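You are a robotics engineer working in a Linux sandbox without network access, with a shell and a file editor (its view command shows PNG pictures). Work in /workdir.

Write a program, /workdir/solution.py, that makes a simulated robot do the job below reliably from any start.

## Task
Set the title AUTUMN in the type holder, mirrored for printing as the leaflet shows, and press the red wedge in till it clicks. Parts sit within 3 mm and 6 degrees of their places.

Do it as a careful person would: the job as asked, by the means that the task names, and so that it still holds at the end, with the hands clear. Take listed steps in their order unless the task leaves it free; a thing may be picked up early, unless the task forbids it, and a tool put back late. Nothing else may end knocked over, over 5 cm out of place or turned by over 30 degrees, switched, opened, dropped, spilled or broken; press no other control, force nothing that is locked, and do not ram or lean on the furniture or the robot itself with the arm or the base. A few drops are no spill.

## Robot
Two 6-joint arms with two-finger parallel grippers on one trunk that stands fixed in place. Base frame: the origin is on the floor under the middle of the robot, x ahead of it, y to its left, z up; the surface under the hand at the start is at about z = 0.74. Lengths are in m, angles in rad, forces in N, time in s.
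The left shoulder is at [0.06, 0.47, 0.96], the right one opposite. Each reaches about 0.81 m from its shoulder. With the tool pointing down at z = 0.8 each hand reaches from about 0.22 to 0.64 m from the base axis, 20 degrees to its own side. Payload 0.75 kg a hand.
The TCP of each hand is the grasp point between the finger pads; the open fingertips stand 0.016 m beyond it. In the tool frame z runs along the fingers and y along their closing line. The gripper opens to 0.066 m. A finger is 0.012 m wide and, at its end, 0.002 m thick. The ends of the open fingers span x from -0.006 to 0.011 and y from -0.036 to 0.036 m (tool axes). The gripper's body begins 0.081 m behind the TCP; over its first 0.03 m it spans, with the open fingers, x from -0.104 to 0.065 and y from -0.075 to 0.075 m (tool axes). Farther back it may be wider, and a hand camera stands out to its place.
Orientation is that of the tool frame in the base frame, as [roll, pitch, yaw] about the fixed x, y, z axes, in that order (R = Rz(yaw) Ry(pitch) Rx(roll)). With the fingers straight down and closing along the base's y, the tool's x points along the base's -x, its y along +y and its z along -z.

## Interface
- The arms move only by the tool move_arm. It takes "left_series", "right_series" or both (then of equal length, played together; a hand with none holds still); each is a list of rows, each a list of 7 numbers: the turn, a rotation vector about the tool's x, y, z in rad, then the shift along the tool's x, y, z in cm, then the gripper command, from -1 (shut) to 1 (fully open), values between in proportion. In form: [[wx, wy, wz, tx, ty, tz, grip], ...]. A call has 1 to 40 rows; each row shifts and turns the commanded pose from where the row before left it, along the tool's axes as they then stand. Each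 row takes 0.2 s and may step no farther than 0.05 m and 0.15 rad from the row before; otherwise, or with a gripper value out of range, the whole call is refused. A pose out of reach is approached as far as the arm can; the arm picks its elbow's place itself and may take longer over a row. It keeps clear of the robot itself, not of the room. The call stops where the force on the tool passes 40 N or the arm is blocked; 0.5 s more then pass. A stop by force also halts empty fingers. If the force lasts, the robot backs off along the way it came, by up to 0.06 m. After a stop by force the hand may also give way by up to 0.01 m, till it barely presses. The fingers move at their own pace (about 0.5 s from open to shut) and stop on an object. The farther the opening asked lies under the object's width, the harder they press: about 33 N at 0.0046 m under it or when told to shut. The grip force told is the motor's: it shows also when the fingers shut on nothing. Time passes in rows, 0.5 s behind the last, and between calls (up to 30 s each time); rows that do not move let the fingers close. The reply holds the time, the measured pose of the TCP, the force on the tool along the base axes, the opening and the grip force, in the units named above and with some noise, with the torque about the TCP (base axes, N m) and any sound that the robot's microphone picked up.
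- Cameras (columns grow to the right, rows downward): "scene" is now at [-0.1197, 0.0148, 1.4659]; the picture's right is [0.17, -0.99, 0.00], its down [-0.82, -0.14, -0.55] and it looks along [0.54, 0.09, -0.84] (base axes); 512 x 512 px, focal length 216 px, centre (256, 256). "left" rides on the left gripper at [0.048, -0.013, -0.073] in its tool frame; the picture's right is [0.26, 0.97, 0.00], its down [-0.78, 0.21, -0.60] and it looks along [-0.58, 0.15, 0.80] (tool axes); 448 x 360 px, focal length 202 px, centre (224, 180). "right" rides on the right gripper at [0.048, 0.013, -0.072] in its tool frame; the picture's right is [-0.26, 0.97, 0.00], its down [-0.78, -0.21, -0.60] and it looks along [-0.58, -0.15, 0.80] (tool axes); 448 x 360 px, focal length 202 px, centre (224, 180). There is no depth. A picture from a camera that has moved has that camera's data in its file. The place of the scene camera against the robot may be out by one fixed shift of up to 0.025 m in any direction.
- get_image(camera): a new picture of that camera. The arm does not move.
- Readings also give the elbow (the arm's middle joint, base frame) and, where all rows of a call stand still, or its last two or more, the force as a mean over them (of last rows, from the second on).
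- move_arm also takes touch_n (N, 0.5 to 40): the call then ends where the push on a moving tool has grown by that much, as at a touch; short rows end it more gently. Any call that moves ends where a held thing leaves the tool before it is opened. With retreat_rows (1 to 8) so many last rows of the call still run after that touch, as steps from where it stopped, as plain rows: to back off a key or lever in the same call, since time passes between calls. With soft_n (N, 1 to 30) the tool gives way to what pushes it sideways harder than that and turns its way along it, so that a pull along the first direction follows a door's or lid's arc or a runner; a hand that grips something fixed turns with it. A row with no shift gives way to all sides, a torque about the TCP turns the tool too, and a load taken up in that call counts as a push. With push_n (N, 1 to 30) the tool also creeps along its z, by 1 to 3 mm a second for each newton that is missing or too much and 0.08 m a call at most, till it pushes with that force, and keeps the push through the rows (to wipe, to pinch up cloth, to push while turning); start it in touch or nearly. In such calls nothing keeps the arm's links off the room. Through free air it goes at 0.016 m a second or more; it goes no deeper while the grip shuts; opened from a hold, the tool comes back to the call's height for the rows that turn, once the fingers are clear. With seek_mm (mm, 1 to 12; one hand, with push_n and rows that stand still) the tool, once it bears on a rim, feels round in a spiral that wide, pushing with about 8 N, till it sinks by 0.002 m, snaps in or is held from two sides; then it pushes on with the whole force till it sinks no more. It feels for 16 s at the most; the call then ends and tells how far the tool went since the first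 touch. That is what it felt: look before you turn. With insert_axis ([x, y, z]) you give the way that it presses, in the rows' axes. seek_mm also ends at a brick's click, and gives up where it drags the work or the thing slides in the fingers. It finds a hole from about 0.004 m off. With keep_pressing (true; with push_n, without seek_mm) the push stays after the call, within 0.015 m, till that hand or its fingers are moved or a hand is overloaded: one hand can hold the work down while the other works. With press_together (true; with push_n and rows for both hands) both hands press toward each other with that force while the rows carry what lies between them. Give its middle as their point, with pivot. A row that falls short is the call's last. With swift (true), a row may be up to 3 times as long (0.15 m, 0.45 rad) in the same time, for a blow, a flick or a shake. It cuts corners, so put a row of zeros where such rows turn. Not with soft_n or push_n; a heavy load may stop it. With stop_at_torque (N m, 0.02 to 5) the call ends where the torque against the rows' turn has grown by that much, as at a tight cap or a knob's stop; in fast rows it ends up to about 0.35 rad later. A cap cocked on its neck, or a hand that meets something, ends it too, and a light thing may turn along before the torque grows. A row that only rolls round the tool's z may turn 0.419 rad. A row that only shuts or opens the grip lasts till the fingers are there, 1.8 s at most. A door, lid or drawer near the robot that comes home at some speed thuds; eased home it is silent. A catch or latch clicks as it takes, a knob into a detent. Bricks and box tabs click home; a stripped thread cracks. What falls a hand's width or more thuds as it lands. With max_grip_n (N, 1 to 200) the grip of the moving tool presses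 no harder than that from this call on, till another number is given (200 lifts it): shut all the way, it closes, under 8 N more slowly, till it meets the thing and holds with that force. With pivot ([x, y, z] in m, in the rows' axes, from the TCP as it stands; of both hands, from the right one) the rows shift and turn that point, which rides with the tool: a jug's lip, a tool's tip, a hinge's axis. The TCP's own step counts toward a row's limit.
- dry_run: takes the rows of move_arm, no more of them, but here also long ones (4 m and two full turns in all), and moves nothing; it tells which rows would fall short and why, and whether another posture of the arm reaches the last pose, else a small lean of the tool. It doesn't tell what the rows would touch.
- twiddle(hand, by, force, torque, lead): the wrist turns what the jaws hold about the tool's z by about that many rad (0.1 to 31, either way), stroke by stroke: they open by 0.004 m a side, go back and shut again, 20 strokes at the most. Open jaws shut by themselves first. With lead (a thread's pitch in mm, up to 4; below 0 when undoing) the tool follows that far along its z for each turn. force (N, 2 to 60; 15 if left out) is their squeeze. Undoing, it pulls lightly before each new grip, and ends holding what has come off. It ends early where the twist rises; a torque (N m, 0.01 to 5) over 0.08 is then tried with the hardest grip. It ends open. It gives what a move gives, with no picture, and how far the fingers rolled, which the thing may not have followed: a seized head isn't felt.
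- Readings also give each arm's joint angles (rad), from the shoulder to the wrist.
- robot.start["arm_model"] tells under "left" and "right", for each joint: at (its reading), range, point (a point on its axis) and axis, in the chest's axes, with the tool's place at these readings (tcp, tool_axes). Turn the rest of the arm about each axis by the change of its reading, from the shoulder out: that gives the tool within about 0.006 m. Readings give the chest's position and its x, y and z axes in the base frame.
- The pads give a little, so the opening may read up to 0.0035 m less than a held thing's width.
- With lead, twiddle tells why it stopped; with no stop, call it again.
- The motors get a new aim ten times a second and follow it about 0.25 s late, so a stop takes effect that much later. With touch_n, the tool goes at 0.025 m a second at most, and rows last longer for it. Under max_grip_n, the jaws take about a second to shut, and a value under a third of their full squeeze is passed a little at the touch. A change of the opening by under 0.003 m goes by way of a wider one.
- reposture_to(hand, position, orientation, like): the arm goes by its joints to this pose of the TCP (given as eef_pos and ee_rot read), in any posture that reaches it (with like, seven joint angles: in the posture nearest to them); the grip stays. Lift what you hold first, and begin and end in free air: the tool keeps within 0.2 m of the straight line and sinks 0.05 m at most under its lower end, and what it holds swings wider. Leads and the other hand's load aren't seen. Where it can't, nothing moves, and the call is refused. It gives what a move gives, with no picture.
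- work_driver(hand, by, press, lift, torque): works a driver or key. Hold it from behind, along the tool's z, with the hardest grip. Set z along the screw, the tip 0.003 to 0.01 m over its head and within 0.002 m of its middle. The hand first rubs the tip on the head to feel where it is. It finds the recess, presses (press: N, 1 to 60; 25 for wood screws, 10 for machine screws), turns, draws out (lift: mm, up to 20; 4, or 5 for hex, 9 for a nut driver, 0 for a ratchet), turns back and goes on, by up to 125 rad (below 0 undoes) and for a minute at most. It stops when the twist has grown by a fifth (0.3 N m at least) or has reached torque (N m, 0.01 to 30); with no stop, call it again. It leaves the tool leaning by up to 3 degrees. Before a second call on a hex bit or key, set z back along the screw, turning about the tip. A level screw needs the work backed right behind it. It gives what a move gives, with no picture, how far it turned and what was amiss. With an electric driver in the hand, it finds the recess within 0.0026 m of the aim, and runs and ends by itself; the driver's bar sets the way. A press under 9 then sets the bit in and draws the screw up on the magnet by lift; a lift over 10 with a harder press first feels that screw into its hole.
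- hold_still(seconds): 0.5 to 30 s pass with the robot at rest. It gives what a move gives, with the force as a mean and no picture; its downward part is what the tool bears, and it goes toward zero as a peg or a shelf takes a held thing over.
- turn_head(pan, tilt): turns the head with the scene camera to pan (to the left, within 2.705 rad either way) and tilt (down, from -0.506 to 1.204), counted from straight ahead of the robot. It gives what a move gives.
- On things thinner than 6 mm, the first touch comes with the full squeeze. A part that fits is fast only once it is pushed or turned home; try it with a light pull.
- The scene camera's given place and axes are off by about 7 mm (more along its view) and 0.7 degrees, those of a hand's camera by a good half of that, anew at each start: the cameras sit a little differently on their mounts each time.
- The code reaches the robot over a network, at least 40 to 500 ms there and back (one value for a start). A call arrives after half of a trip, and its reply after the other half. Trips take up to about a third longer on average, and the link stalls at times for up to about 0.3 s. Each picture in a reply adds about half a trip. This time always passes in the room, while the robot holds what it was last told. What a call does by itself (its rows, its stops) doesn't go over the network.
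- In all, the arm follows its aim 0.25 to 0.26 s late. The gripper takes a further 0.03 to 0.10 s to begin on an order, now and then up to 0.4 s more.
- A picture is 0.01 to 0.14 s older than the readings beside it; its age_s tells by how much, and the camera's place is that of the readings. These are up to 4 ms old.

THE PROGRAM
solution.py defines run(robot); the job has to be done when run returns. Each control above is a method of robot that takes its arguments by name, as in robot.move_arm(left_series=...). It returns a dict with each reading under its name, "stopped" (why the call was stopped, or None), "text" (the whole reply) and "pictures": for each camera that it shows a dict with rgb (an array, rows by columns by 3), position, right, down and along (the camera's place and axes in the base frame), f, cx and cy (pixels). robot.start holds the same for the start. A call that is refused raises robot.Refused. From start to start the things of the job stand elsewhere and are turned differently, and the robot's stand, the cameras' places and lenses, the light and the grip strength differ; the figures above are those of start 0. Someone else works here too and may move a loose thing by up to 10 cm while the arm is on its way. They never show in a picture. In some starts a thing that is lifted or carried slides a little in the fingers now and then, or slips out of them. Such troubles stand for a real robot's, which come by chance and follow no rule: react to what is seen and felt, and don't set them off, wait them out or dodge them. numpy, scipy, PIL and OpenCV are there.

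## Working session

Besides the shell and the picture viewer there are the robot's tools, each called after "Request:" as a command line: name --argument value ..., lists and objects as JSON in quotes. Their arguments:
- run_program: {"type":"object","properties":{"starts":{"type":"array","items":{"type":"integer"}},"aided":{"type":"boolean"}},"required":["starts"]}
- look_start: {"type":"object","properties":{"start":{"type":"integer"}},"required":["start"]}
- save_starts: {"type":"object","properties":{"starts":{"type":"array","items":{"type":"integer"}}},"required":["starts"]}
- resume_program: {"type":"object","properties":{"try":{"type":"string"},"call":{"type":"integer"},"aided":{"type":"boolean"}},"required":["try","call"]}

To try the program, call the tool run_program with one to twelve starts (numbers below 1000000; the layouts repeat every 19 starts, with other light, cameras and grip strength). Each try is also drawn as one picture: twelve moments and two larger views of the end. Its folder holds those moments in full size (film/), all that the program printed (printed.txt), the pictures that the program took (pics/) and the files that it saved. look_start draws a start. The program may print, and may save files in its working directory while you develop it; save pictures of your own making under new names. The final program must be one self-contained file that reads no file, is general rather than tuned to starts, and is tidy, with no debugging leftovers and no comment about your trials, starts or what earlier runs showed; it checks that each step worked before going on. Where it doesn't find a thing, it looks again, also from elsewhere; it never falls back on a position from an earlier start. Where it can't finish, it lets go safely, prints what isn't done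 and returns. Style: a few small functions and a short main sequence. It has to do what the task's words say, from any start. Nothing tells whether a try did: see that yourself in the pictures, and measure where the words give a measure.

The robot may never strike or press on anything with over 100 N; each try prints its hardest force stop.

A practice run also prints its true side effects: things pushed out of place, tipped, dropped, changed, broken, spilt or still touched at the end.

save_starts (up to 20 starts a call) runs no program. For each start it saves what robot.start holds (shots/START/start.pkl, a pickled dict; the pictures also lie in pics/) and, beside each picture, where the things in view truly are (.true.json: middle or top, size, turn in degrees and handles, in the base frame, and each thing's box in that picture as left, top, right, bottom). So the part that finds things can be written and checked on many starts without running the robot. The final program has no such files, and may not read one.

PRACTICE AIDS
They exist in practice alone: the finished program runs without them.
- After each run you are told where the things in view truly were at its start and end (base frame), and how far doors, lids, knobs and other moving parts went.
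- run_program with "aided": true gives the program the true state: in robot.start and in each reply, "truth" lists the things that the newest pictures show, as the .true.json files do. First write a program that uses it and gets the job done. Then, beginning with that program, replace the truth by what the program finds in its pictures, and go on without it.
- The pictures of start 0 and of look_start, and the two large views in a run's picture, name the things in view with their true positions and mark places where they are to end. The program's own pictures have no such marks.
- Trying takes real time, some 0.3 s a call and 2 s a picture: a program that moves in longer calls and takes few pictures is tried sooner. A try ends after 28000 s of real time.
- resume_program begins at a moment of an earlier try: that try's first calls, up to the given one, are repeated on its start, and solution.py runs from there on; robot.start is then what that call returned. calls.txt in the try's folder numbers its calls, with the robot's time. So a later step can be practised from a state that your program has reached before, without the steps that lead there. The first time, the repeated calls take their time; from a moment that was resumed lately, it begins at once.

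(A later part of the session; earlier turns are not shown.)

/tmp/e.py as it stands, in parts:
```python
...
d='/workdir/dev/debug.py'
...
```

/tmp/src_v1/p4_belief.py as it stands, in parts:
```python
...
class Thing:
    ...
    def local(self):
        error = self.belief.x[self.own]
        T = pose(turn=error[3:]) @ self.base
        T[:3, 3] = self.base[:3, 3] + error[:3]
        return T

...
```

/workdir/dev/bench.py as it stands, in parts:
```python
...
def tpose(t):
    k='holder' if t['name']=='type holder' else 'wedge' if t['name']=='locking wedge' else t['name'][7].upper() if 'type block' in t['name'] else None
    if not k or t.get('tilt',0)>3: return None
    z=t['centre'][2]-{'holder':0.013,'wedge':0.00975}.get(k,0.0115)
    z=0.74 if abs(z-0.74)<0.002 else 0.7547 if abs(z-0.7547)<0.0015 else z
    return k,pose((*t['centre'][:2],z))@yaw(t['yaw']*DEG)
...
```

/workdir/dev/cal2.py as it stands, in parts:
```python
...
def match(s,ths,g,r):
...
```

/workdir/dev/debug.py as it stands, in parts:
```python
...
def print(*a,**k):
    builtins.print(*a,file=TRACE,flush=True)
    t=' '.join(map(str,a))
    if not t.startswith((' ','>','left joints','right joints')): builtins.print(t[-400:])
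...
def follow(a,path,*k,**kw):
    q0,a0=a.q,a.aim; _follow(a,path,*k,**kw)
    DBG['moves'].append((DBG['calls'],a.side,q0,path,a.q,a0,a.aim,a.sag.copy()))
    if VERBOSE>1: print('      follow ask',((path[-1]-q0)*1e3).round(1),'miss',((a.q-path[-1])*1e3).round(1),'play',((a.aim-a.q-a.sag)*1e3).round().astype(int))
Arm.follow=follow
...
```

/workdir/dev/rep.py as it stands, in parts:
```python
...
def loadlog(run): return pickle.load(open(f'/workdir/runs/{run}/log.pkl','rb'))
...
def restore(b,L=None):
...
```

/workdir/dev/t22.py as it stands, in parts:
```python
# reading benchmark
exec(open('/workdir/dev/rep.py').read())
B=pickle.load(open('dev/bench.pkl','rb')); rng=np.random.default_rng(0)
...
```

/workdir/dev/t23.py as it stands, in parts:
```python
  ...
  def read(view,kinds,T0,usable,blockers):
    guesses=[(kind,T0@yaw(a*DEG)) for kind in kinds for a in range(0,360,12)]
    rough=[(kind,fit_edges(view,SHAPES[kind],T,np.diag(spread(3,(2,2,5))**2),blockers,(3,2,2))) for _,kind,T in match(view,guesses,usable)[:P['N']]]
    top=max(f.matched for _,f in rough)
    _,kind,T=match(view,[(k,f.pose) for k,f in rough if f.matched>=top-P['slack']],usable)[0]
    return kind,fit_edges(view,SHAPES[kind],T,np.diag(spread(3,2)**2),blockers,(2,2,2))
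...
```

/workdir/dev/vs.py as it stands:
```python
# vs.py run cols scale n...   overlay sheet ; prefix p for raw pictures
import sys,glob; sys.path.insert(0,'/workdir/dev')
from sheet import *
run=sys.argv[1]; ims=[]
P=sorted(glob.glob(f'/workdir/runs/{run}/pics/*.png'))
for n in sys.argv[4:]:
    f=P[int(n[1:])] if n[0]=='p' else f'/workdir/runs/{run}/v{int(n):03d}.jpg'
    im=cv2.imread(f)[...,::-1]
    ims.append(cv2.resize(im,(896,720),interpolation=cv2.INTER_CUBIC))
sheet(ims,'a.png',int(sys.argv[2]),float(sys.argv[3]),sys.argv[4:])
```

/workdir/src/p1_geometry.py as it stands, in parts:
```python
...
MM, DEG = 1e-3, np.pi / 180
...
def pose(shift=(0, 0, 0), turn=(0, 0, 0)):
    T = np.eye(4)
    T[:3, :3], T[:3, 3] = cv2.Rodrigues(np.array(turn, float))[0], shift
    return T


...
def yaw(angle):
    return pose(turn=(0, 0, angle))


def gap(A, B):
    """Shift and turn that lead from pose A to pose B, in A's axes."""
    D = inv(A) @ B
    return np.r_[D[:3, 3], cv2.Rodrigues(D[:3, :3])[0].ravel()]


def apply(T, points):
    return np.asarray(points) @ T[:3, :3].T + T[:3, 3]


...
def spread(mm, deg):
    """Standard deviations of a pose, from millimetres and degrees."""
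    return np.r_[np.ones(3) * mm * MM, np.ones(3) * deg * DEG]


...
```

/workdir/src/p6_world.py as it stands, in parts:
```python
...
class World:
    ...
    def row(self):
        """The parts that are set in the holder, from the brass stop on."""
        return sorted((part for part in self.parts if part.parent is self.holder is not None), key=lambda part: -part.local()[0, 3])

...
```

View /workdir/pics/a.png

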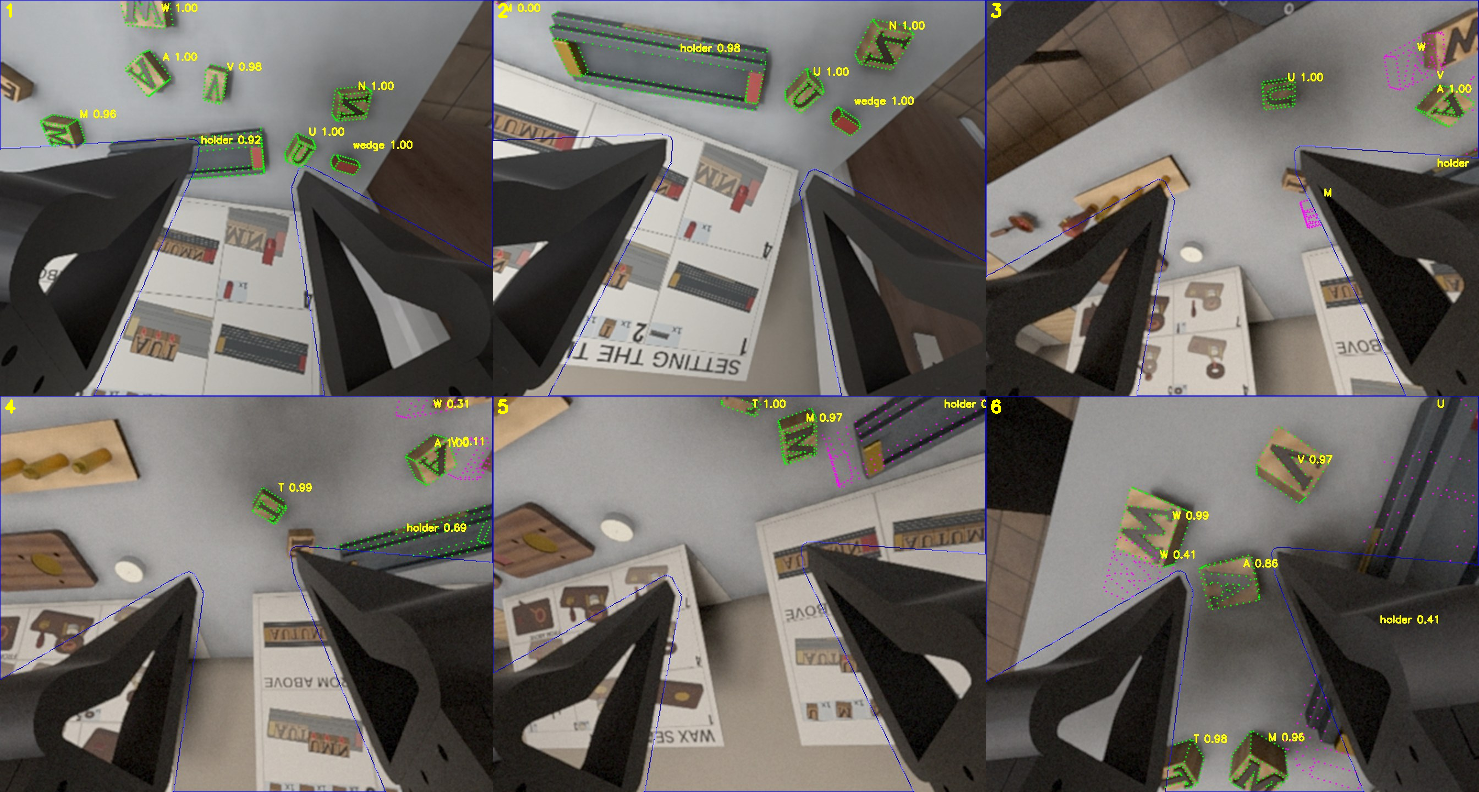

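```bash
cd /workdir; cat > dev/tr.py <<'EOF'
# tr.py run [from_look to_look] : trace with truth (in holder frame) of the parts near the holder at each look
exec(open('/workdir/dev/rep.py').read())
import re
run=sys.argv[1]; a,b=(int(x) for x in sys.argv[2:4]); L=loadlog(run); on=a==0
def truth_line(e):
    tr=e['truth'] or []; h=[t for t in tr if t['name']=='type holder']
    if not h: return ''
    H=pose((*h[0]['centre'][:2],0.74))@yaw(h[0]['yaw']*DEG); s=''
    for t in tr:
        if 'block' in t['name'] or 'wedge' in t['name']:
            p=apply(inv(H),t['centre'])*1e3; k='w' if 'wedge' in t['name'] else t['name'][7].upper()
            if abs(p[0])<110 and abs(p[1])<30 or p[2]>16 or t.get('tilt',0)>3: s+=' %s(%.0f %.0f %.0f y%.0f t%.0f)'%(k,p[0],p[1],p[2]-(9.75 if k=='w' else 11.5),(t['yaw']-h[0]['yaw']+180)%360-180,t.get('tilt',0))
    return s
for l in open(f'runs/{run}/trace.txt'):
    m=re.match(r'  look (\d+)',l)
    if m:
        n=int(m[1]); on=a<=n<=b
    if on and 'follow ask' not in l:
        l=re.sub(r' \d+\.\ds',' ',l.rstrip()); l=re.sub(r' \w+-[01]\.\d\d/1?\d(?= )','',l)
        print(l[:260])
        if m: print('        TRUE',truth_line(L['log'][n]))
EOF
python dev/tr.py 018_start8 44 60
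```

```text
  look 44 call 210 r  A+0.98/57 V+0.94/62 T+0.88/46 W+1.00/27 M+0.80/98 U+0.89/56 holder+0.83/100 jump [0.1 0.3 0.1 -0.0 0.3 0.1] | held in holder [-27.6 -3.2 44.4 -0.3 2.2 -0.2] in hand [0.0 -0.0 0.1 0.1 2.2 0.0]
        TRUE  A(71 0 15 y0 t0) U(47 0 15 y0 t0) T(24 -0 15 y0 t0) U(1 -1 19 y2 t21) M(-27 -3 45 y0 t0)
    settle 2  from [1.5 -3.2 3.4 -0.3 2.2 -0.2] to [-0.7 -0.1 -0.7 -0.2 -0.1 -0.0] F [-11.4, -9.7, 0.4]
    settle 4  from [-0.7 -0.1 13.0 -0.2 -0.1 -0.0] to [-1.5 0.5 -0.7 0.0 -0.5 -0.0] F [2.9, 2.6, 1.2]
  look 45 call 217 r  A+0.87/55 V+1.00/62 T+0.91/50 U-0.29/45 M+0.81/98 U+0.85/60 holder+0.79/106 jump [0.3 0.3 -0.4 0.0 -0.1 0.0] | held in holder [-31.0 0.8 27.1 -0.0 -0.5 -0.1] in hand [0.1 -0.0 -0.0 0.1 2.3 0.1]
        TRUE  A(71 0 15 y0 t0) U(47 0 15 y0 t0) T(24 -0 15 y0 t0) U(1 -1 19 y2 t21) M(-31 1 27 y0 t3)
    settle 1  from [-1.9 0.8 1.8 -0.0 -0.5 -0.1] to [-0.0 0.3 -0.3 -0.1 -0.9 -0.1] F [1.8, 0.7, 0.7]
    settle 1  from [-0.0 0.3 5.7 -0.1 -0.9 -0.1] to [1.3 -0.0 0.1 0.0 -0.9 -0.1] F [5.0, 3.5, 1.7]
  look 46 call 220 r  A+0.86/58 V+0.99/60 T+0.91/52 U-0.41/52 M+0.81/98 U+0.87/59 holder+0.78/103 jump [0.1 0.0 0.2 0.0 -0.0 0.0] | held in holder [-27.9 -0.3 19.1 -0.0 -1.0 -0.1] in hand [0.0 -0.1 0.1 0.2 2.3 0.1]
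        TRUE  A(71 0 15 y0 t0) U(47 0 15 y0 t0) T(24 -0 15 y0 t0) U(1 -1 19 y2 t21) M(-27 -0 19 y0 t4)
    settle 3  from [-2.8 -0.3 3.1 -0.0 -1.0 -0.1] to [0.2 -0.6 -1.1 -0.7 -1.0 0.1] F [3.9, 5.9, -0.8]
  look 47 call 227 r  A+0.96/57 V+1.00/62 T+0.89/48 U-0.33/56 W+1.00/38 M+0.84/91 U+0.89/58 holder+0.82/102 jump [0.1 0.3 -0.1 0.0 0.1 0.0]
        TRUE  A(71 0 15 y0 t0) U(47 0 15 y0 t0) T(24 -0 15 y0 t0) U(2 -1 19 y0 t21) M(-24 0 15 y0 t0)
> check_seat call 227  M
> plan call 227
> pick call 227  N right lean 0 open 46
  look 48 call 229 r  N+0.94/86 W+0.96/49 holder+0.76/73 jump [0.6 1.0 -0.5 -0.3 0.1 -0.0]
        TRUE  A(71 0 15 y0 t0) U(47 0 15 y0 t0) T(24 -0 15 y0 t0) U(2 -1 19 y0 t21) M(-24 0 15 y0 t0)
    settle 1  from [-1.4 1.1 17.6 0.7 -0.3 0.4] to [0.3 -0.4 -1.1 -0.2 -0.3 0.3] F [-8.1, -13.6, 2.6]
    settle 2  from [0.3 -0.4 18.9 -0.2 -0.3 0.3] to [1.0 1.2 1.1 0.2 -0.4 0.1] F [1.0, 1.1, 2.8]
  look 49 call 233 r  N+0.93/86 holder+0.61/71 jump [0.5 0.0 0.8 0.1 0.0 -0.1]
        TRUE  A(71 0 15 y0 t0) U(47 0 15 y0 t0) T(24 -0 15 y0 t0) U(2 -1 19 y0 t21) M(-24 0 15 y0 t0)
    settle 5  from [0.5 1.2 0.2 0.1 -0.4 0.2] to [-0.5 0.2 -0.1 0.0 -0.2 0.0] F [4.3, 9.1, -5.3]
> set_part call 239  N
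  look 50 call 241 r  A+0.91/56 V+1.00/62 N+0.93/86 T+0.92/47 U-0.43/60 M+0.73/43 U+0.89/62 holder+0.83/151 jump [0.2 0.6 0.1 0.1 -0.2 0.2] | held in holder [-63.6 3.0 49.5 -0.1 1.8 -0.1] in hand [0.7 -0.2 -0.7 0.2 1.1 0.0]
        TRUE  A(71 0 15 y0 t0) U(47 0 15 y0 t0) T(24 -0 15 y0 t0) U(2 -1 19 y0 t21) M(-24 0 15 y0 t0) N(-62 3 51 y0 t1)
    settle 2  from [-5.3 3.0 8.5 -0.1 1.8 -0.1] to [1.1 -1.5 -0.7 0.1 -0.4 0.1] F [-9.3, -8.9, 0.3]
    settle 2  from [1.1 -1.5 13.0 0.1 -0.4 0.1] to [-0.5 0.5 -1.4 0.3 -0.3 0.2] F [4.6, 4.0, 2.9]
  look 51 call 246 r  A+0.89/58 V+1.00/62 N+0.91/86 T+0.85/52 U-0.39/58 M+0.81/67 U+0.89/60 holder+0.89/138 jump [-0.2 0.2 0.2 0.1 0.1 0.1] | held in holder [-58.9 0.5 26.0 0.3 0.3 -0.1] in hand [1.1 -0.1 -1.0 0.1 1.6 0.2]
        TRUE  A(71 0 15 y0 t0) U(47 0 15 y0 t0) T(24 -0 15 y0 t0) U(2 -1 19 y0 t21) M(-24 0 15 y0 t0) N(-59 1 27 y0 t1)
    settle 1  from [-0.6 0.5 0.7 0.3 0.3 -0.1] to [-0.1 -0.1 -0.1 0.3 0.2 0.0] F [-5.2, -5.7, 0.7]
    settle 1  from [-0.1 -0.1 5.9 0.3 0.2 0.0] to [-2.0 0.4 0.3 0.4 0.5 0.1] F [3.4, 4.6, 2.6]
  look 52 call 249 r  A+0.87/57 V+0.99/55 N+0.89/86 T+0.83/53 U-0.41/60 M+0.81/78 U+0.89/59 holder+0.84/131 jump [0.0 0.3 0.1 0.0 0.0 0.0] | held in holder [-60.5 0.6 19.8 0.4 0.7 0.0] in hand [1.3 -0.1 -1.3 0.1 1.8 0.3]
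        TRUE  A(71 0 15 y0 t0) U(47 0 15 y0 t0) T(24 -0 15 y0 t0) U(2 -1 19 y0 t21) M(-24 0 15 y0 t0) N(-60 1 21 y1 t1)
    settle 3  from [-6.2 0.6 3.8 0.4 0.7 0.0] to [0.1 0.5 1.0 0.3 -0.8 -0.0] F [-12.9, -12.1, 0.7]
  look 53 call 256 r  A+0.94/56 V+1.00/62 N+0.95/86 T+0.96/44 U-0.43/57 M+0.92/80 U+0.89/60 holder+0.82/171 jump [0.1 0.4 -0.3 0.1 0.0 0.1]
        TRUE  A(71 0 15 y0 t0) U(47 0 15 y0 t0) T(24 -0 15 y0 t0) U(3 -1 19 y0 t21) M(-24 0 15 y0 t0) N(-56 0 15 y0 t0)
> check_seat call 256  N
> pick call 256  N right lean 0 open 46
  look 54 call 258 r  A+0.93/57 V+0.96/62 N+0.92/86 T+0.85/53 U-0.50/60 M+0.83/81 U+0.90/60 holder+0.86/172 jump [0.0 0.1 0.2 0.1 -0.1 0.1]
        TRUE  A(71 0 15 y0 t0) U(47 0 15 y0 t0) T(24 -0 15 y0 t0) U(3 -1 19 y0 t21) M(-24 0 15 y0 t0) N(-56 0 15 y0 t0)
    settle 1  from [0.6 -0.9 13.5 -0.1 0.1 0.1] to [-0.1 -0.3 0.7 0.6 0.8 0.1] F [14.9, 13.9, -3.6]
    settle 2  from [-0.2 -0.1 20.7 0.6 0.8 0.1] to [0.6 0.2 -1.6 0.3 0.6 -0.1] F [0.2, 0.3, 6.2]
  look 55 call 262 r  A+0.87/57 V+0.96/41 N+0.90/86 T+0.87/52 U-0.32/53 M+0.85/80 U+0.89/59 holder+0.83/156 jump [-0.1 -0.2 0.1 0.0 -0.1 0.1]
        TRUE  A(71 0 15 y0 t0) U(47 0 15 y0 t0) T(24 -0 15 y0 t0) U(3 -1 19 y0 t21) M(-24 0 15 y0 t0) N(-56 0 15 y0 t0)
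    settle 3  from [0.7 0.0 -1.6 0.3 0.7 -0.3] to [0.5 -0.3 0.1 0.0 0.4 0.0] F [-12.6, -11.6, 2.2]
> set_part call 266  N
  look 56 call 268 r  A+0.90/57 V+0.99/62 N+0.92/86 T+0.93/53 U-0.31/60 M+0.79/40 U+0.89/61 holder+0.87/139 jump [-0.0 0.4 0.3 0.1 -0.0 0.0] | held in holder [-58.7 0.8 43.0 -0.1 0.7 -0.0] in hand [1.1 -0.1 0.8 0.0 0.9 0.2]
        TRUE  A(71 0 15 y0 t0) U(47 0 15 y0 t0) T(24 -0 15 y0 t0) U(3 -1 19 y0 t21) M(-24 0 15 y0 t0) N(-58 1 44 y0 t0)
    settle 2  from [-0.4 0.8 2.0 -0.1 0.7 -0.0] to [-0.5 0.6 -0.8 0.4 0.2 0.0] F [2.8, 3.0, 2.6]
    settle 5  from [-0.5 0.6 12.9 0.4 0.2 0.0] to [-0.0 0.0 -1.3 -0.1 -0.4 0.0] F [6.3, 6.0, 1.7]
  look 57 call 276 r  A+0.86/57 V+1.00/62 N+0.90/86 T+0.83/53 U-0.42/57 M+0.80/71 U+0.89/60 holder+0.83/132 jump [0.2 0.2 0.2 0.1 0.1 0.1] | held in holder [-58.9 0.2 26.0 -0.2 -0.0 -0.0] in hand [1.3 -0.0 0.6 0.1 1.2 0.1]
        TRUE  A(71 0 15 y0 t0) U(47 0 15 y0 t0) T(24 -0 15 y0 t0) U(3 -1 19 y0 t21) M(-24 0 15 y0 t0) N(-59 -0 27 y0 t1)
    settle 0  from [-0.6 0.2 0.7 -0.2 -0.0 -0.0] to [-0.6 0.2 0.7 -0.2 -0.0 -0.0] F [6.3, 6.0, 1.7]
    settle 1  from [-0.6 0.2 6.7 -0.2 -0.0 -0.0] to [2.0 -0.2 -0.6 -0.4 -0.1 -0.1] F [5.6, 4.9, 1.4]
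  look 58 call 278 r  A+0.83/55 V+0.99/61 N+0.91/86 T+0.84/48 U-0.36/59 M+0.84/75 U+0.89/59 holder+0.82/133 jump [-0.0 0.1 -0.2 0.0 -0.1 0.0] | held in holder [-56.3 -0.2 19.0 -0.5 -0.2 -0.1] in hand [1.4 -0.1 0.4 0.1 1.2 0.2]
        TRUE  A(71 0 15 y0 t0) U(47 0 15 y0 t0) T(24 -0 15 y0 t0) U(3 -1 19 y0 t21) M(-24 0 15 y0 t0) N(-56 -1 20 y0 t1)
    settle 3  from [-2.0 -0.2 3.0 -0.5 -0.2 -0.1] to [0.3 -0.3 -0.7 -0.4 -0.5 0.1] F [6.2, 5.3, 0.5]
  look 59 call 285 r  A+0.94/56 V+0.99/62 N+0.89/86 T+0.84/53 U-0.37/60 M+0.85/78 U+0.89/58 holder+0.76/159 jump [0.1 0.2 -0.2 0.1 0.0 0.1]
        TRUE  A(71 0 15 y0 t0) U(47 0 15 y0 t0) T(24 -0 15 y0 t0) U(3 -1 19 y0 t21) M(-24 0 15 y0 t0) N(-54 -0 15 y0 t0)
> check_seat call 285  N
> plan call 285
> pick call 285  wedge left lean 0 open 46
  look 60 call 289 l   jump [-0.0 -0.0 -0.0 0.0 0.0 0.0]
        TRUE  A(71 0 15 y0 t0) U(47 0 15 y0 t0) T(24 -0 15 y0 t0) U(3 -1 19 y0 t21) M(-24 0 15 y0 t0) N(-54 -0 15 y0 t0)
> search call 290  wedge
> look_at call 290
```

```bash
cd /workdir; python dev/tr.py 018_start8 37 43; python dev/tr.py 018_start3 25 42 | grep -v settle | cut -c1-200
```

```text
  look 37 call 180 r  M+0.95/98 jump [0.5 -0.9 0.5 -0.1 -0.1 0.0]
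        TRUE  A(71 0 15 y0 t0) U(47 0 15 y0 t0) T(24 -0 15 y0 t0) U(1 0 15 y0 t0)
    settle 3  from [-1.2 -0.4 -0.6 0.1 -0.4 -0.1] to [-0.2 -0.1 -0.3 0.0 -0.4 0.1] F [-6.9, -2.9, 2.2]
> set_part call 184  M
  look 38 call 187 r  A+0.93/56 V+0.96/62 T+0.90/42 W+1.00/45 M+0.77/98 U+0.90/61 holder+0.79/98 jump [0.3 1.3 0.4 0.0 0.0 0.1] | held in holder [-23.7 7.2 45.2 0.5 1.5 -0.3] in hand [-0.4 -0.1 -0.4 0.0 2.4 -0.1]
        TRUE  A(71 0 15 y0 t0) U(47 0 15 y0 t0) T(24 -0 15 y0 t0) U(1 0 15 y0 t0) M(-23 7 46 y0 t1)
    settle 1  from [5.4 7.2 4.2 0.5 1.5 -0.3] to [0.6 -1.1 -1.4 -0.2 -0.1 -0.4] F [-11.4, -11.8, 0.6]
    settle 1  from [0.6 -1.1 12.3 -0.2 -0.1 -0.4] to [-0.5 -0.3 1.3 -0.1 -0.2 -0.2] F [-3.6, -3.8, 2.0]
  look 39 call 190 r  A+0.87/56 V+0.98/62 T+0.91/52 U+0.83/34 M+0.81/98 U+0.87/57 holder+0.90/102 jump [0.2 0.4 -0.1 0.1 -0.1 0.1] | held in holder [-29.9 0.0 28.8 -0.0 -0.2 -0.3] in hand [-0.2 -0.0 -0.6 -0.1 2.6 0.0]
        TRUE  A(71 0 15 y0 t0) U(47 0 15 y0 t0) T(24 -0 15 y0 t0) U(1 0 15 y0 t0) M(-29 0 29 y0 t3)
    settle 1  from [-0.8 0.0 3.5 -0.0 -0.2 -0.3] to [-0.6 0.4 0.0 0.1 -0.3 -0.2] F [-6.7, -6.2, 2.3]
    settle 1  from [-0.6 0.4 6.0 0.1 -0.3 -0.2] to [0.2 -0.3 -1.1 -0.1 -0.6 0.4] F [-10.3, -9.2, 1.7]
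  look 40 call 193 r  A+0.85/57 V+0.97/59 T+0.86/52 U+0.90/52 M+0.79/98 U+0.89/57 holder+0.81/96 jump [0.1 0.1 0.2 0.0 -0.1 0.0] | held in holder [-29.1 -0.4 17.9 -0.2 -0.6 0.4] in hand [-0.2 -0.0 -0.6 -0.0 2.6 0.1]
        TRUE  A(71 0 15 y0 t0) U(47 0 15 y0 t0) T(24 -0 15 y0 t0) U(1 0 15 y0 t0) M(-29 -1 18 y1 t3)
    settle 2  from [-4.1 -0.4 1.9 -0.2 -0.6 0.4] to [-0.3 -0.2 -0.2 -0.5 -1.1 0.1] F [-3.6, -3.9, 1.3]
  look 41 call 199 r  A+0.98/57 V+1.00/62 T+1.00/44 U+0.91/62 W+0.97/38 M+0.91/98 U+0.88/60 holder+0.92/136 jump [0.0 0.3 0.0 0.1 -0.0 -0.0]
        TRUE  A(71 0 15 y0 t0) U(47 0 15 y0 t0) T(24 -0 15 y0 t0) U(3 0 15 y0 t0) M(-26 -0 15 y0 t0)
> check_seat call 199  M
> pick call 199  M right lean 0 open 46
  look 42 call 201 r  A+0.94/59 V+0.95/62 T+0.91/53 U+0.88/57 W+1.00/22 M+0.89/98 U+0.88/58 holder+0.93/155 jump [-0.3 0.2 0.5 0.1 0.1 0.1]
        TRUE  A(71 0 15 y0 t0) U(47 0 15 y0 t0) T(24 -0 15 y0 t0) U(3 0 15 y0 t0) M(-26 -0 15 y0 t0)
    settle 2  from [0.7 -0.9 11.8 0.2 -0.1 0.2] to [0.2 -0.2 0.2 1.2 1.1 0.0] F [11.0, 8.7, -1.9]
    settle 1  from [0.0 -0.3 20.2 1.2 1.1 0.0] to [1.5 -0.5 1.3 1.1 0.8 -0.0] F [-5.1, -4.4, 3.1]
  look 43 call 205 r  A+0.89/56 V+0.97/57 T+0.88/52 U+0.90/56 M+0.95/98 U+0.87/57 holder+0.78/113 jump [0.0 0.0 0.2 0.1 -0.2 -0.0]
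        TRUE  A(71 0 15 y0 t0) U(47 0 15 y0 t0) T(24 -0 15 y0 t0) U(3 0 15 y0 t0) M(-26 -0 15 y0 t0)
    settle 2  from [1.5 -0.6 1.3 1.1 0.8 0.0] to [-0.7 0.3 0.4 0.2 -0.1 -0.2] F [-10.7, -9.0, 2.3]
> set_part call 208  M
  look 25 call 111 r  W+0.91/93 U+0.98/74 holder+0.76/34 jump [0.6 0.8 0.2 -0.1 0.4 -0.3]
        TRUE  A(70 0 15 y0 t0) T(24 0 15 y0 t0) U(46 -0 15 y0 t0)
  look 26 call 114 r  U+0.93/76 holder+0.76/27 jump [-0.1 0.1 -0.0 -0.0 0.0 -0.0]
        TRUE  A(70 0 15 y0 t0) T(24 0 15 y0 t0) U(46 -0 15 y0 t0)
> put_down call 117  U [0.32 0.05 0.74]
  look 27 call 119 r  V+0.97/46 W+0.94/43 U+0.93/74 wedge+1.00/25 jump [-1.7 -0.8 -0.6 0.5 -0.3 0.3]
        TRUE  A(70 0 15 y0 t0) U(-96 -139 35 y145 t1) T(24 0 15 y0 t0) U(46 -0 15 y0 t0)
> plan call 126
> pick call 126  U left lean -30 open 46
  look 28 call 131 l  N+0.95/86 V+0.82/45 U+0.97/76 wedge+1.00/25 holder+0.93/40 jump [-4.1 14.0 1.4 0.3 -0.8 1.3]
        TRUE  A(70 0 15 y0 t0) T(24 0 15 y0 t0) U(46 -0 15 y0 t0)
  look 29 call 134 l  N+0.84/72 V+0.88/62 U+0.88/76 wedge+1.00/25 jump [0.6 0.6 0.5 0.2 -0.2 0.0]
        TRUE  A(70 0 15 y0 t0) T(24 0 15 y0 t0) U(46 -0 15 y0 t0)
> set_part call 135  U
  look 30 call 138 l  A+0.74/28 U+0.86/76 holder-0.49/84 jump [2.5 3.6 -0.1 -0.5 0.3 -0.2] | held in holder [-5.9 3.6 46.0 0.7 -0.5 0.6] in hand [0.3 0.3 -1.1 -0.3 -1.0 0.5]
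        TRUE  A(70 0 15 y0 t0) U(-13 -2 42 y1 t3) T(24 0 15 y0 t0) U(46 -0 15 y0 t0)
  SETBACK in set_part : the part and the holder don't both show where they should
Setback: the part and the holder don't both show where they should.
> recover call 138
> survey call 139
  look 31 call 141 l  V+0.86/25 W+0.96/92 U+0.82/76 jump [2.0 3.6 -0.0 -1.0 0.6 0.2]
        TRUE  A(70 0 15 y0 t0) U(-155 -184 197 y81 t32) T(24 0 15 y0 t0) U(46 -0 15 y0 t0)
  look 32 call 143 l  N+0.98/74 V+0.99/55 W+0.99/93 U+0.85/76 wedge+1.00/27 jump [1.3 1.1 -0.9 -0.3 0.3 0.2]
        TRUE  A(70 0 15 y0 t0) U(-154 -112 187 y62 t23) T(24 0 15 y0 t0) U(46 -0 15 y0 t0)
  look 33 call 145 l  U+0.95/42 T+1.00/42 A+0.79/54 U+0.82/76 wedge+0.97/26 holder+0.95/235 jump [0.2 0.5 -0.4 0.0 -0.1 0.0]
        TRUE  A(70 0 15 y0 t0) U(-144 -68 189 y76 t8) T(24 0 15 y0 t0) U(46 -0 15 y0 t0)
  look 34 call 148 r  N+0.94/86 U+0.70/52 W+0.81/81 T+0.86/44 A+0.73/58 holder+0.95/117 jump [0.5 -0.3 -0.7 0.3 -0.2 -0.2]
        TRUE  A(70 0 15 y0 t0) U(-416 -179 190 y87 t30) T(24 0 15 y0 t0) U(46 -0 15 y0 t0)
  look 35 call 150 r  N+0.94/86 V+0.93/60 U+0.77/54 W+0.98/72 T+0.85/46 A+0.70/65 wedge+0.87/25 holder+0.97/111 jump [0.1 -0.6 -0.9 0.2 -0.0 -0.1]
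        TRUE  A(70 0 15 y0 t0) U(-416 -180 190 y87 t30) T(24 0 15 y0 t0) U(46 -0 15 y0 t0)
  look 36 call 152 r  U+0.74/52 T+0.81/50 A+0.82/57 holder+0.91/196 jump [-0.4 -0.1 -0.3 0.1 0.0 -0.1]
        TRUE  A(70 0 15 y0 t0) U(-416 -180 190 y87 t30) T(24 0 15 y0 t0) U(46 -0 15 y0 t0)
> set_part call 152  U
  look 37 call 155 l  U+0.76/38 A+0.67/53 U+0.92/76 holder+0.76/71 jump [0.2 -4.8 3.2 0.7 -0.2 -0.0] | held in holder [-4.0 -6.5 33.6 -1.3 1.6 -0.4] in hand [1.0 0.5 -1.4 -0.6 0.3 0.6]
        TRUE  A(70 0 15 y0 t0) U(-8 -6 32 y1 t3) T(24 0 15 y0 t0) U(46 -0 15 y0 t0)
  look 38 call 164 l  U+0.62/52 A+0.67/54 U+0.95/76 holder+0.79/78 jump [-1.7 -0.9 2.0 -0.4 -0.3 -0.3] | held in holder [0.3 -0.6 25.0 -0.6 0.6 0.2] in hand [1.0 0.5 -1.5 -0.7 0.2 0.6]
        TRUE  A(70 0 15 y0 t0) U(-7 -1 24 y1 t3) T(24 0 15 y0 t0) U(46 -0 15 y0 t0)
  look 39 call 169 l  U-0.55/46 T+0.68/43 A+0.66/52 U+0.84/76 holder+0.73/78 jump [-0.3 -0.0 0.7 -0.1 -0.0 0.0] | held in holder [-1.5 -0.1 17.6 -0.5 1.0 0.3] in hand [1.0 0.5 -1.6 -0.7 -0.2 0.6]
        TRUE  A(70 0 15 y0 t0) U(-9 -0 17 y1 t3) T(24 0 15 y0 t0) U(46 -0 15 y0 t0)
  look 40 call 174 l  U+0.67/57 T+0.74/52 A-0.51/53 U+0.80/76 holder+0.88/104 jump [0.3 0.0 1.2 0.0 0.3 -0.0]
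        TRUE  A(70 0 15 y0 t0) U(-5 0 15 y0 t0) T(24 0 15 y0 t0) U(46 -0 15 y0 t0)
> check_seat call 174  U
> search call 174  M
> look_at call 174
  look 41 call 177 r   jump [-0.0 -0.0 0.0 0.0 0.0 0.0]
        TRUE  A(70 0 15 y0 t0) U(-5 0 15 y0 t0) T(24 0 15 y0 t0) U(46 -0 15 y0 t0)
> look_at call 177
  look 42 call 179 r  W+0.98/88 M+0.93/98 jump [-0.9 -1.4 0.5 0.3 -0.1 -0.1]
        TRUE  A(70 0 15 y0 t0) U(-5 0 15 y0 t0) T(24 0 15 y0 t0) U(46 -0 15 y0 t0)
> plan call 179
> pick call 179  M right lean 10 open 46
```

```bash
cd /workdir; python dev/vs.py 018_start3 3 0.6 30 33 36 37 38 40; cat > dev/t28.py <<'EOF'
exec(open('/workdir/dev/rep.py').read())
L=loadlog(sys.argv[1])
for n in map(int,sys.argv[2:]):
    w=restore(L['log'][n+1]['before'],L)
    print(n,*['%s%s'%(p.kind,(gap(np.eye(4),p.local())/spread(1,1)).round(1)) for p in w.row()])
EOF
python dev/t28.py 018_start3 22 30 33 36 37 38 40; python dev/t28.py 018_start8 41 53
```

```text
22 A[70.1  0.  14.7 -1.2  0.2 -0.4] U[45.7  0.  14.6 -0.3 -0.2  0.2]
30 A[70.2 -0.  14.8 -1.2  0.1 -0.5] U[45.7 -0.  14.7 -0.2 -0.1  0. ] T[23.9  0.1 15.   0.1 -0.2  0.1]
33 A[70.2 -0.  14.7 -1.2  0.  -0.5] U[45.7 -0.  14.7 -0.3 -0.1  0. ] T[23.9 -0.  14.9 -0.4 -0.2  0. ]
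36 A[70.3 -0.1 14.7 -1.3  0.1 -0.4] U[45.9 -0.1 14.7 -0.5 -0.  -0. ] T[23.9 -0.2 14.7 -0.8 -0.1  0.2]
37 A[70.3 -0.2 14.5 -1.4  0.1 -0.5] U[46.  -0.2 14.8 -0.5 -0.3 -0.1] T[23.9 -0.2 14.7 -0.8 -0.1  0.2]
38 A[70.3 -0.2 14.5 -1.4  0.1 -0.4] U[45.9 -0.  14.7 -0.4 -0.3 -0. ] T[23.9 -0.2 14.7 -0.8 -0.1  0.2]
40 A[70.3 -0.2 14.4 -1.4  0.1 -0.4] U[46.  -0.  14.7 -0.3 -0.3 -0. ] T[23.5  0.1 14.3 -0.2  1.   0.1] U[ 2.4  0.2 15.1 -0.4 -1.4 -0.4]
41 A[70.9  0.1 14.7  0.3 -1.2 -0.1] U[45.6  0.2 15.1  0.2 -1.1  0. ] T[23.6  0.  14.9  0.5  0.1  0.5] U[ 0.1  0.6 14.8  0.6 -0.3  0.1]
53 A[70.9  0.1 14.5 -0.1 -1.  -0.1] U[45.6  0.3 14.9 -0.1 -0.6  0.1] T[23.8  0.1 14.7  0.4  0.2  0.5] U[ 0.6  0.6 14.7  0.6  0.   0.2] M[-24.7   0.   15.2  -0.2  -1.6   0.3]
```

View /workdir/pics/a.png

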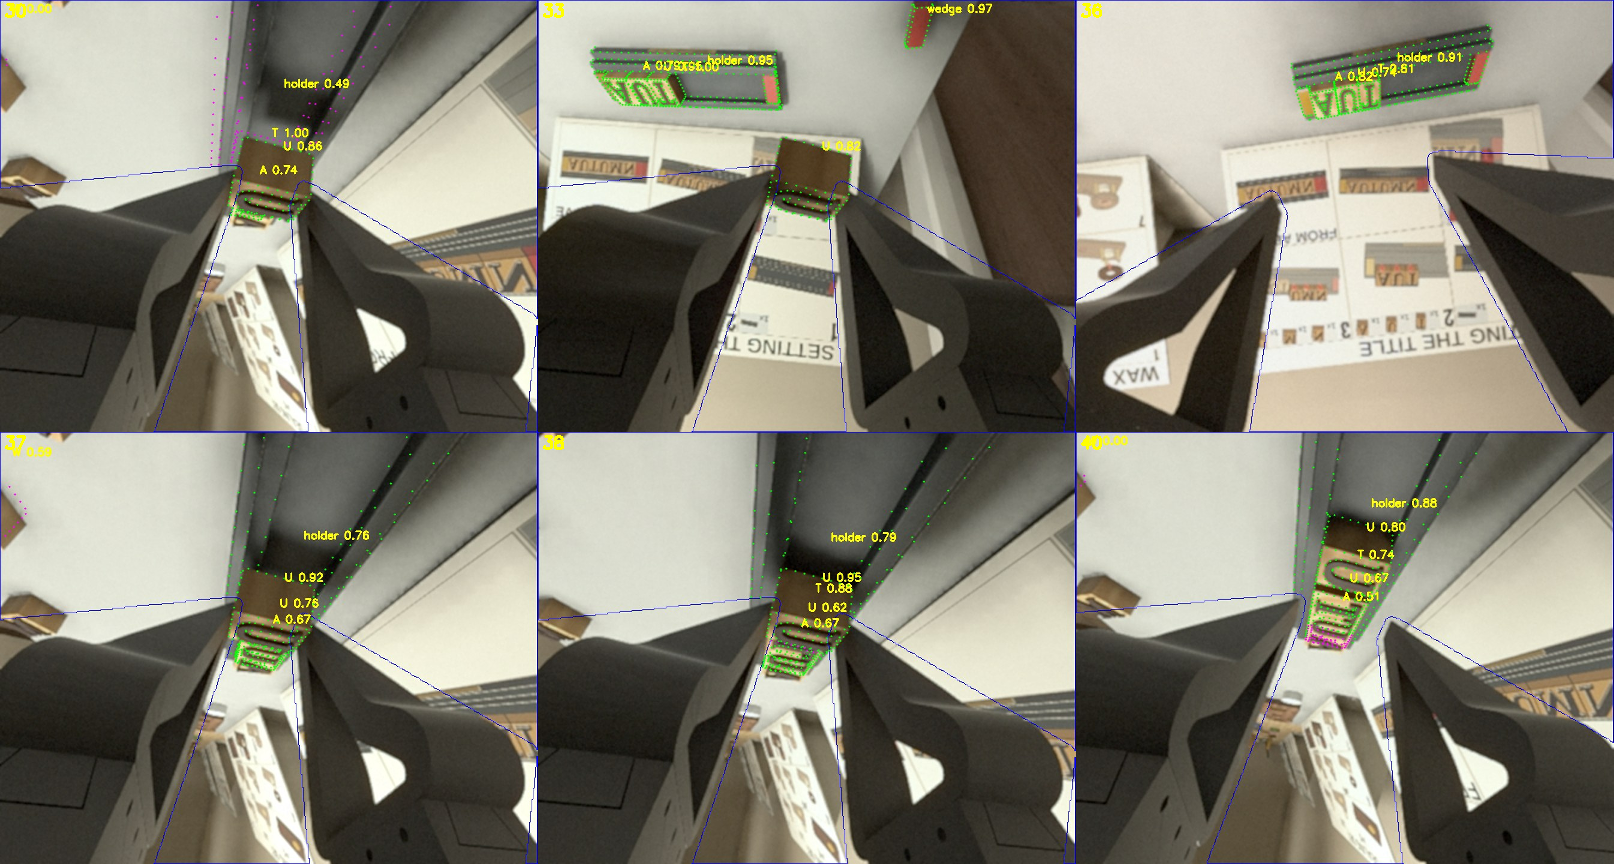

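```bash
cd /workdir; python dev/tr.py 018_start3 42 49 | cut -c1-220; python dev/vs.py 018_start3 3 0.55 42 43 44 45 46 47
```

```text
  look 42 call 179 r  W+0.98/88 M+0.93/98 jump [-0.9 -1.4 0.5 0.3 -0.1 -0.1]
        TRUE  A(70 0 15 y0 t0) U(-5 0 15 y0 t0) T(24 0 15 y0 t0) U(46 -0 15 y0 t0)
> plan call 179
> pick call 179  M right lean 10 open 46
  look 43 call 181 r  U+0.71/26 A+0.75/39 M+0.97/92 holder+0.82/142 jump [0.4 0.1 0.7 0.3 -0.0 -0.2]
        TRUE  A(70 0 15 y0 t0) U(-5 0 15 y0 t0) T(24 0 15 y0 t0) U(46 -0 15 y0 t0)
    settle 1  from [-2.8 2.5 11.2 0.9 0.2 0.1] to [0.8 0.8 1.8 0.4 -0.4 0.6] F [-2.1, -1.5, 3.2]
    settle 2  from [0.8 0.8 21.8 0.4 -0.4 0.6] to [0.8 -0.4 -0.6 -0.1 0.1 0.2] F [-4.3, -4.4, 3.1]
  look 44 call 185 r  M+0.91/98 holder+0.65/40 jump [-0.3 0.2 1.1 0.0 -0.2 0.1]
        TRUE  A(70 0 15 y0 t0) U(-5 0 15 y0 t0) T(24 0 15 y0 t0) U(46 -0 15 y0 t0)
    settle 2  from [0.8 -0.2 -1.7 -0.1 -0.1 0.2] to [-0.4 0.8 -0.3 0.1 0.6 -0.1] F [-3.8, -3.9, 1.2]
> set_part call 188  M
  look 45 call 190 r  V+0.95/62 U+0.86/59 W+0.93/62 T+0.87/52 A+0.79/57 M+0.70/98 holder+0.90/128 jump [-0.6 0.6 0.1 -0.1 -0.0 0.2] | held in holder [-26.8 -2.3 46.1 0.0 1.8 -0.3] in hand [1.2 0.1 -1.2 -0.4 2.4 0.2]
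        TRUE  A(70 0 15 y0 t0) U(-5 0 15 y0 t0) T(24 0 15 y0 t0) U(46 -0 15 y0 t0) M(-26 -2 46 y0 t1)
    settle 1  from [2.3 -2.3 5.1 0.0 1.8 -0.3] to [1.0 -0.8 -1.2 0.8 0.7 -0.3] F [-11.1, -12.0, 0.9]
    settle 6 FAIL from [1.0 -0.8 12.5 0.8 0.7 -0.3] to [-1.7 -1.0 0.3 0.4 -0.3 0.2] F [1.1, 7.4, 11.9]
  look 46 call 198 r  V+1.00/62 U+0.85/58 W+0.98/48 T+0.89/42 A+0.95/58 U-0.97/32 M-0.23/98 holder+0.82/123 jump [-0.1 0.1 0.0 0.1 -0.0 0.2] | held in holder [-30.3 -1.2 27.6 0.3 -0.3 0.0] in hand [1.2 0.1 -1.2 -0.4 2.4 
        TRUE  A(70 0 15 y0 t0) U(-4 0 15 y-1 t0) T(24 0 15 y0 t0) U(46 -0 15 y0 t0) M(-31 -2 31 y0 t26)
    settle 6 FAIL from [-1.2 -1.2 2.3 0.3 -0.3 0.0] to [0.0 0.1 -4.4 0.7 -0.5 -0.2] F [1.6, 9.6, 11.0]
    settle 0  from [0.0 0.1 1.6 0.7 -0.5 -0.2] to [0.0 0.1 1.6 0.7 -0.5 -0.2] F [1.6, 9.6, 11.0]
  look 47 call 205 r  V+1.00/62 U+0.90/56 W+0.97/42 T+0.95/43 A+0.89/58 U-0.92/44 M-0.29/96 holder+0.85/114 jump [-0.0 0.4 0.3 -0.0 -0.1 0.0] | held in holder [-28.7 0.3 20.6 0.7 -0.6 -0.1] in hand [1.2 0.1 -1.2 -0.4 2.4
        TRUE  A(70 0 15 y0 t0) U(-3 0 14 y-1 t0) T(24 0 15 y0 t0) U(46 -0 15 y0 t0) M(-30 0 26 y-1 t43)
    settle 4 FAIL from [-3.7 0.3 4.6 0.7 -0.6 -0.1] to [2.1 0.8 -0.2 -0.9 0.2 0.0] F [-10.1, -3.7, 9.3]
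  look 48 call 213 r  V+0.96/52 U+1.00/42 W+0.93/76 T+0.95/49 A+0.85/63 U+0.67/50 M-0.14/86 holder+0.80/108 jump [0.1 0.4 -0.1 -0.1 -0.1 0.0]
        TRUE  A(70 0 15 y0 t0) U(2 2 17 y0 t12) T(24 0 15 y0 t0) U(46 -0 15 y0 t0) M(-37 1 18 y174 t90)
> check_seat call 213  M
> look_at call 213
  look 49 call 215 r  V+0.94/62 U+0.88/62 W+0.95/93 T+0.93/48 A+0.81/63 U+0.82/58 M-0.29/89 holder+0.86/129 jump [-0.2 -0.1 0.2 0.3 -0.1 0.1]
        TRUE  A(70 0 15 y0 t0) U(2 2 17 y0 t12) T(24 0 15 y0 t0) U(46 -0 15 y0 t0) M(-37 1 18 y-176 t90)
> look_at call 215
```

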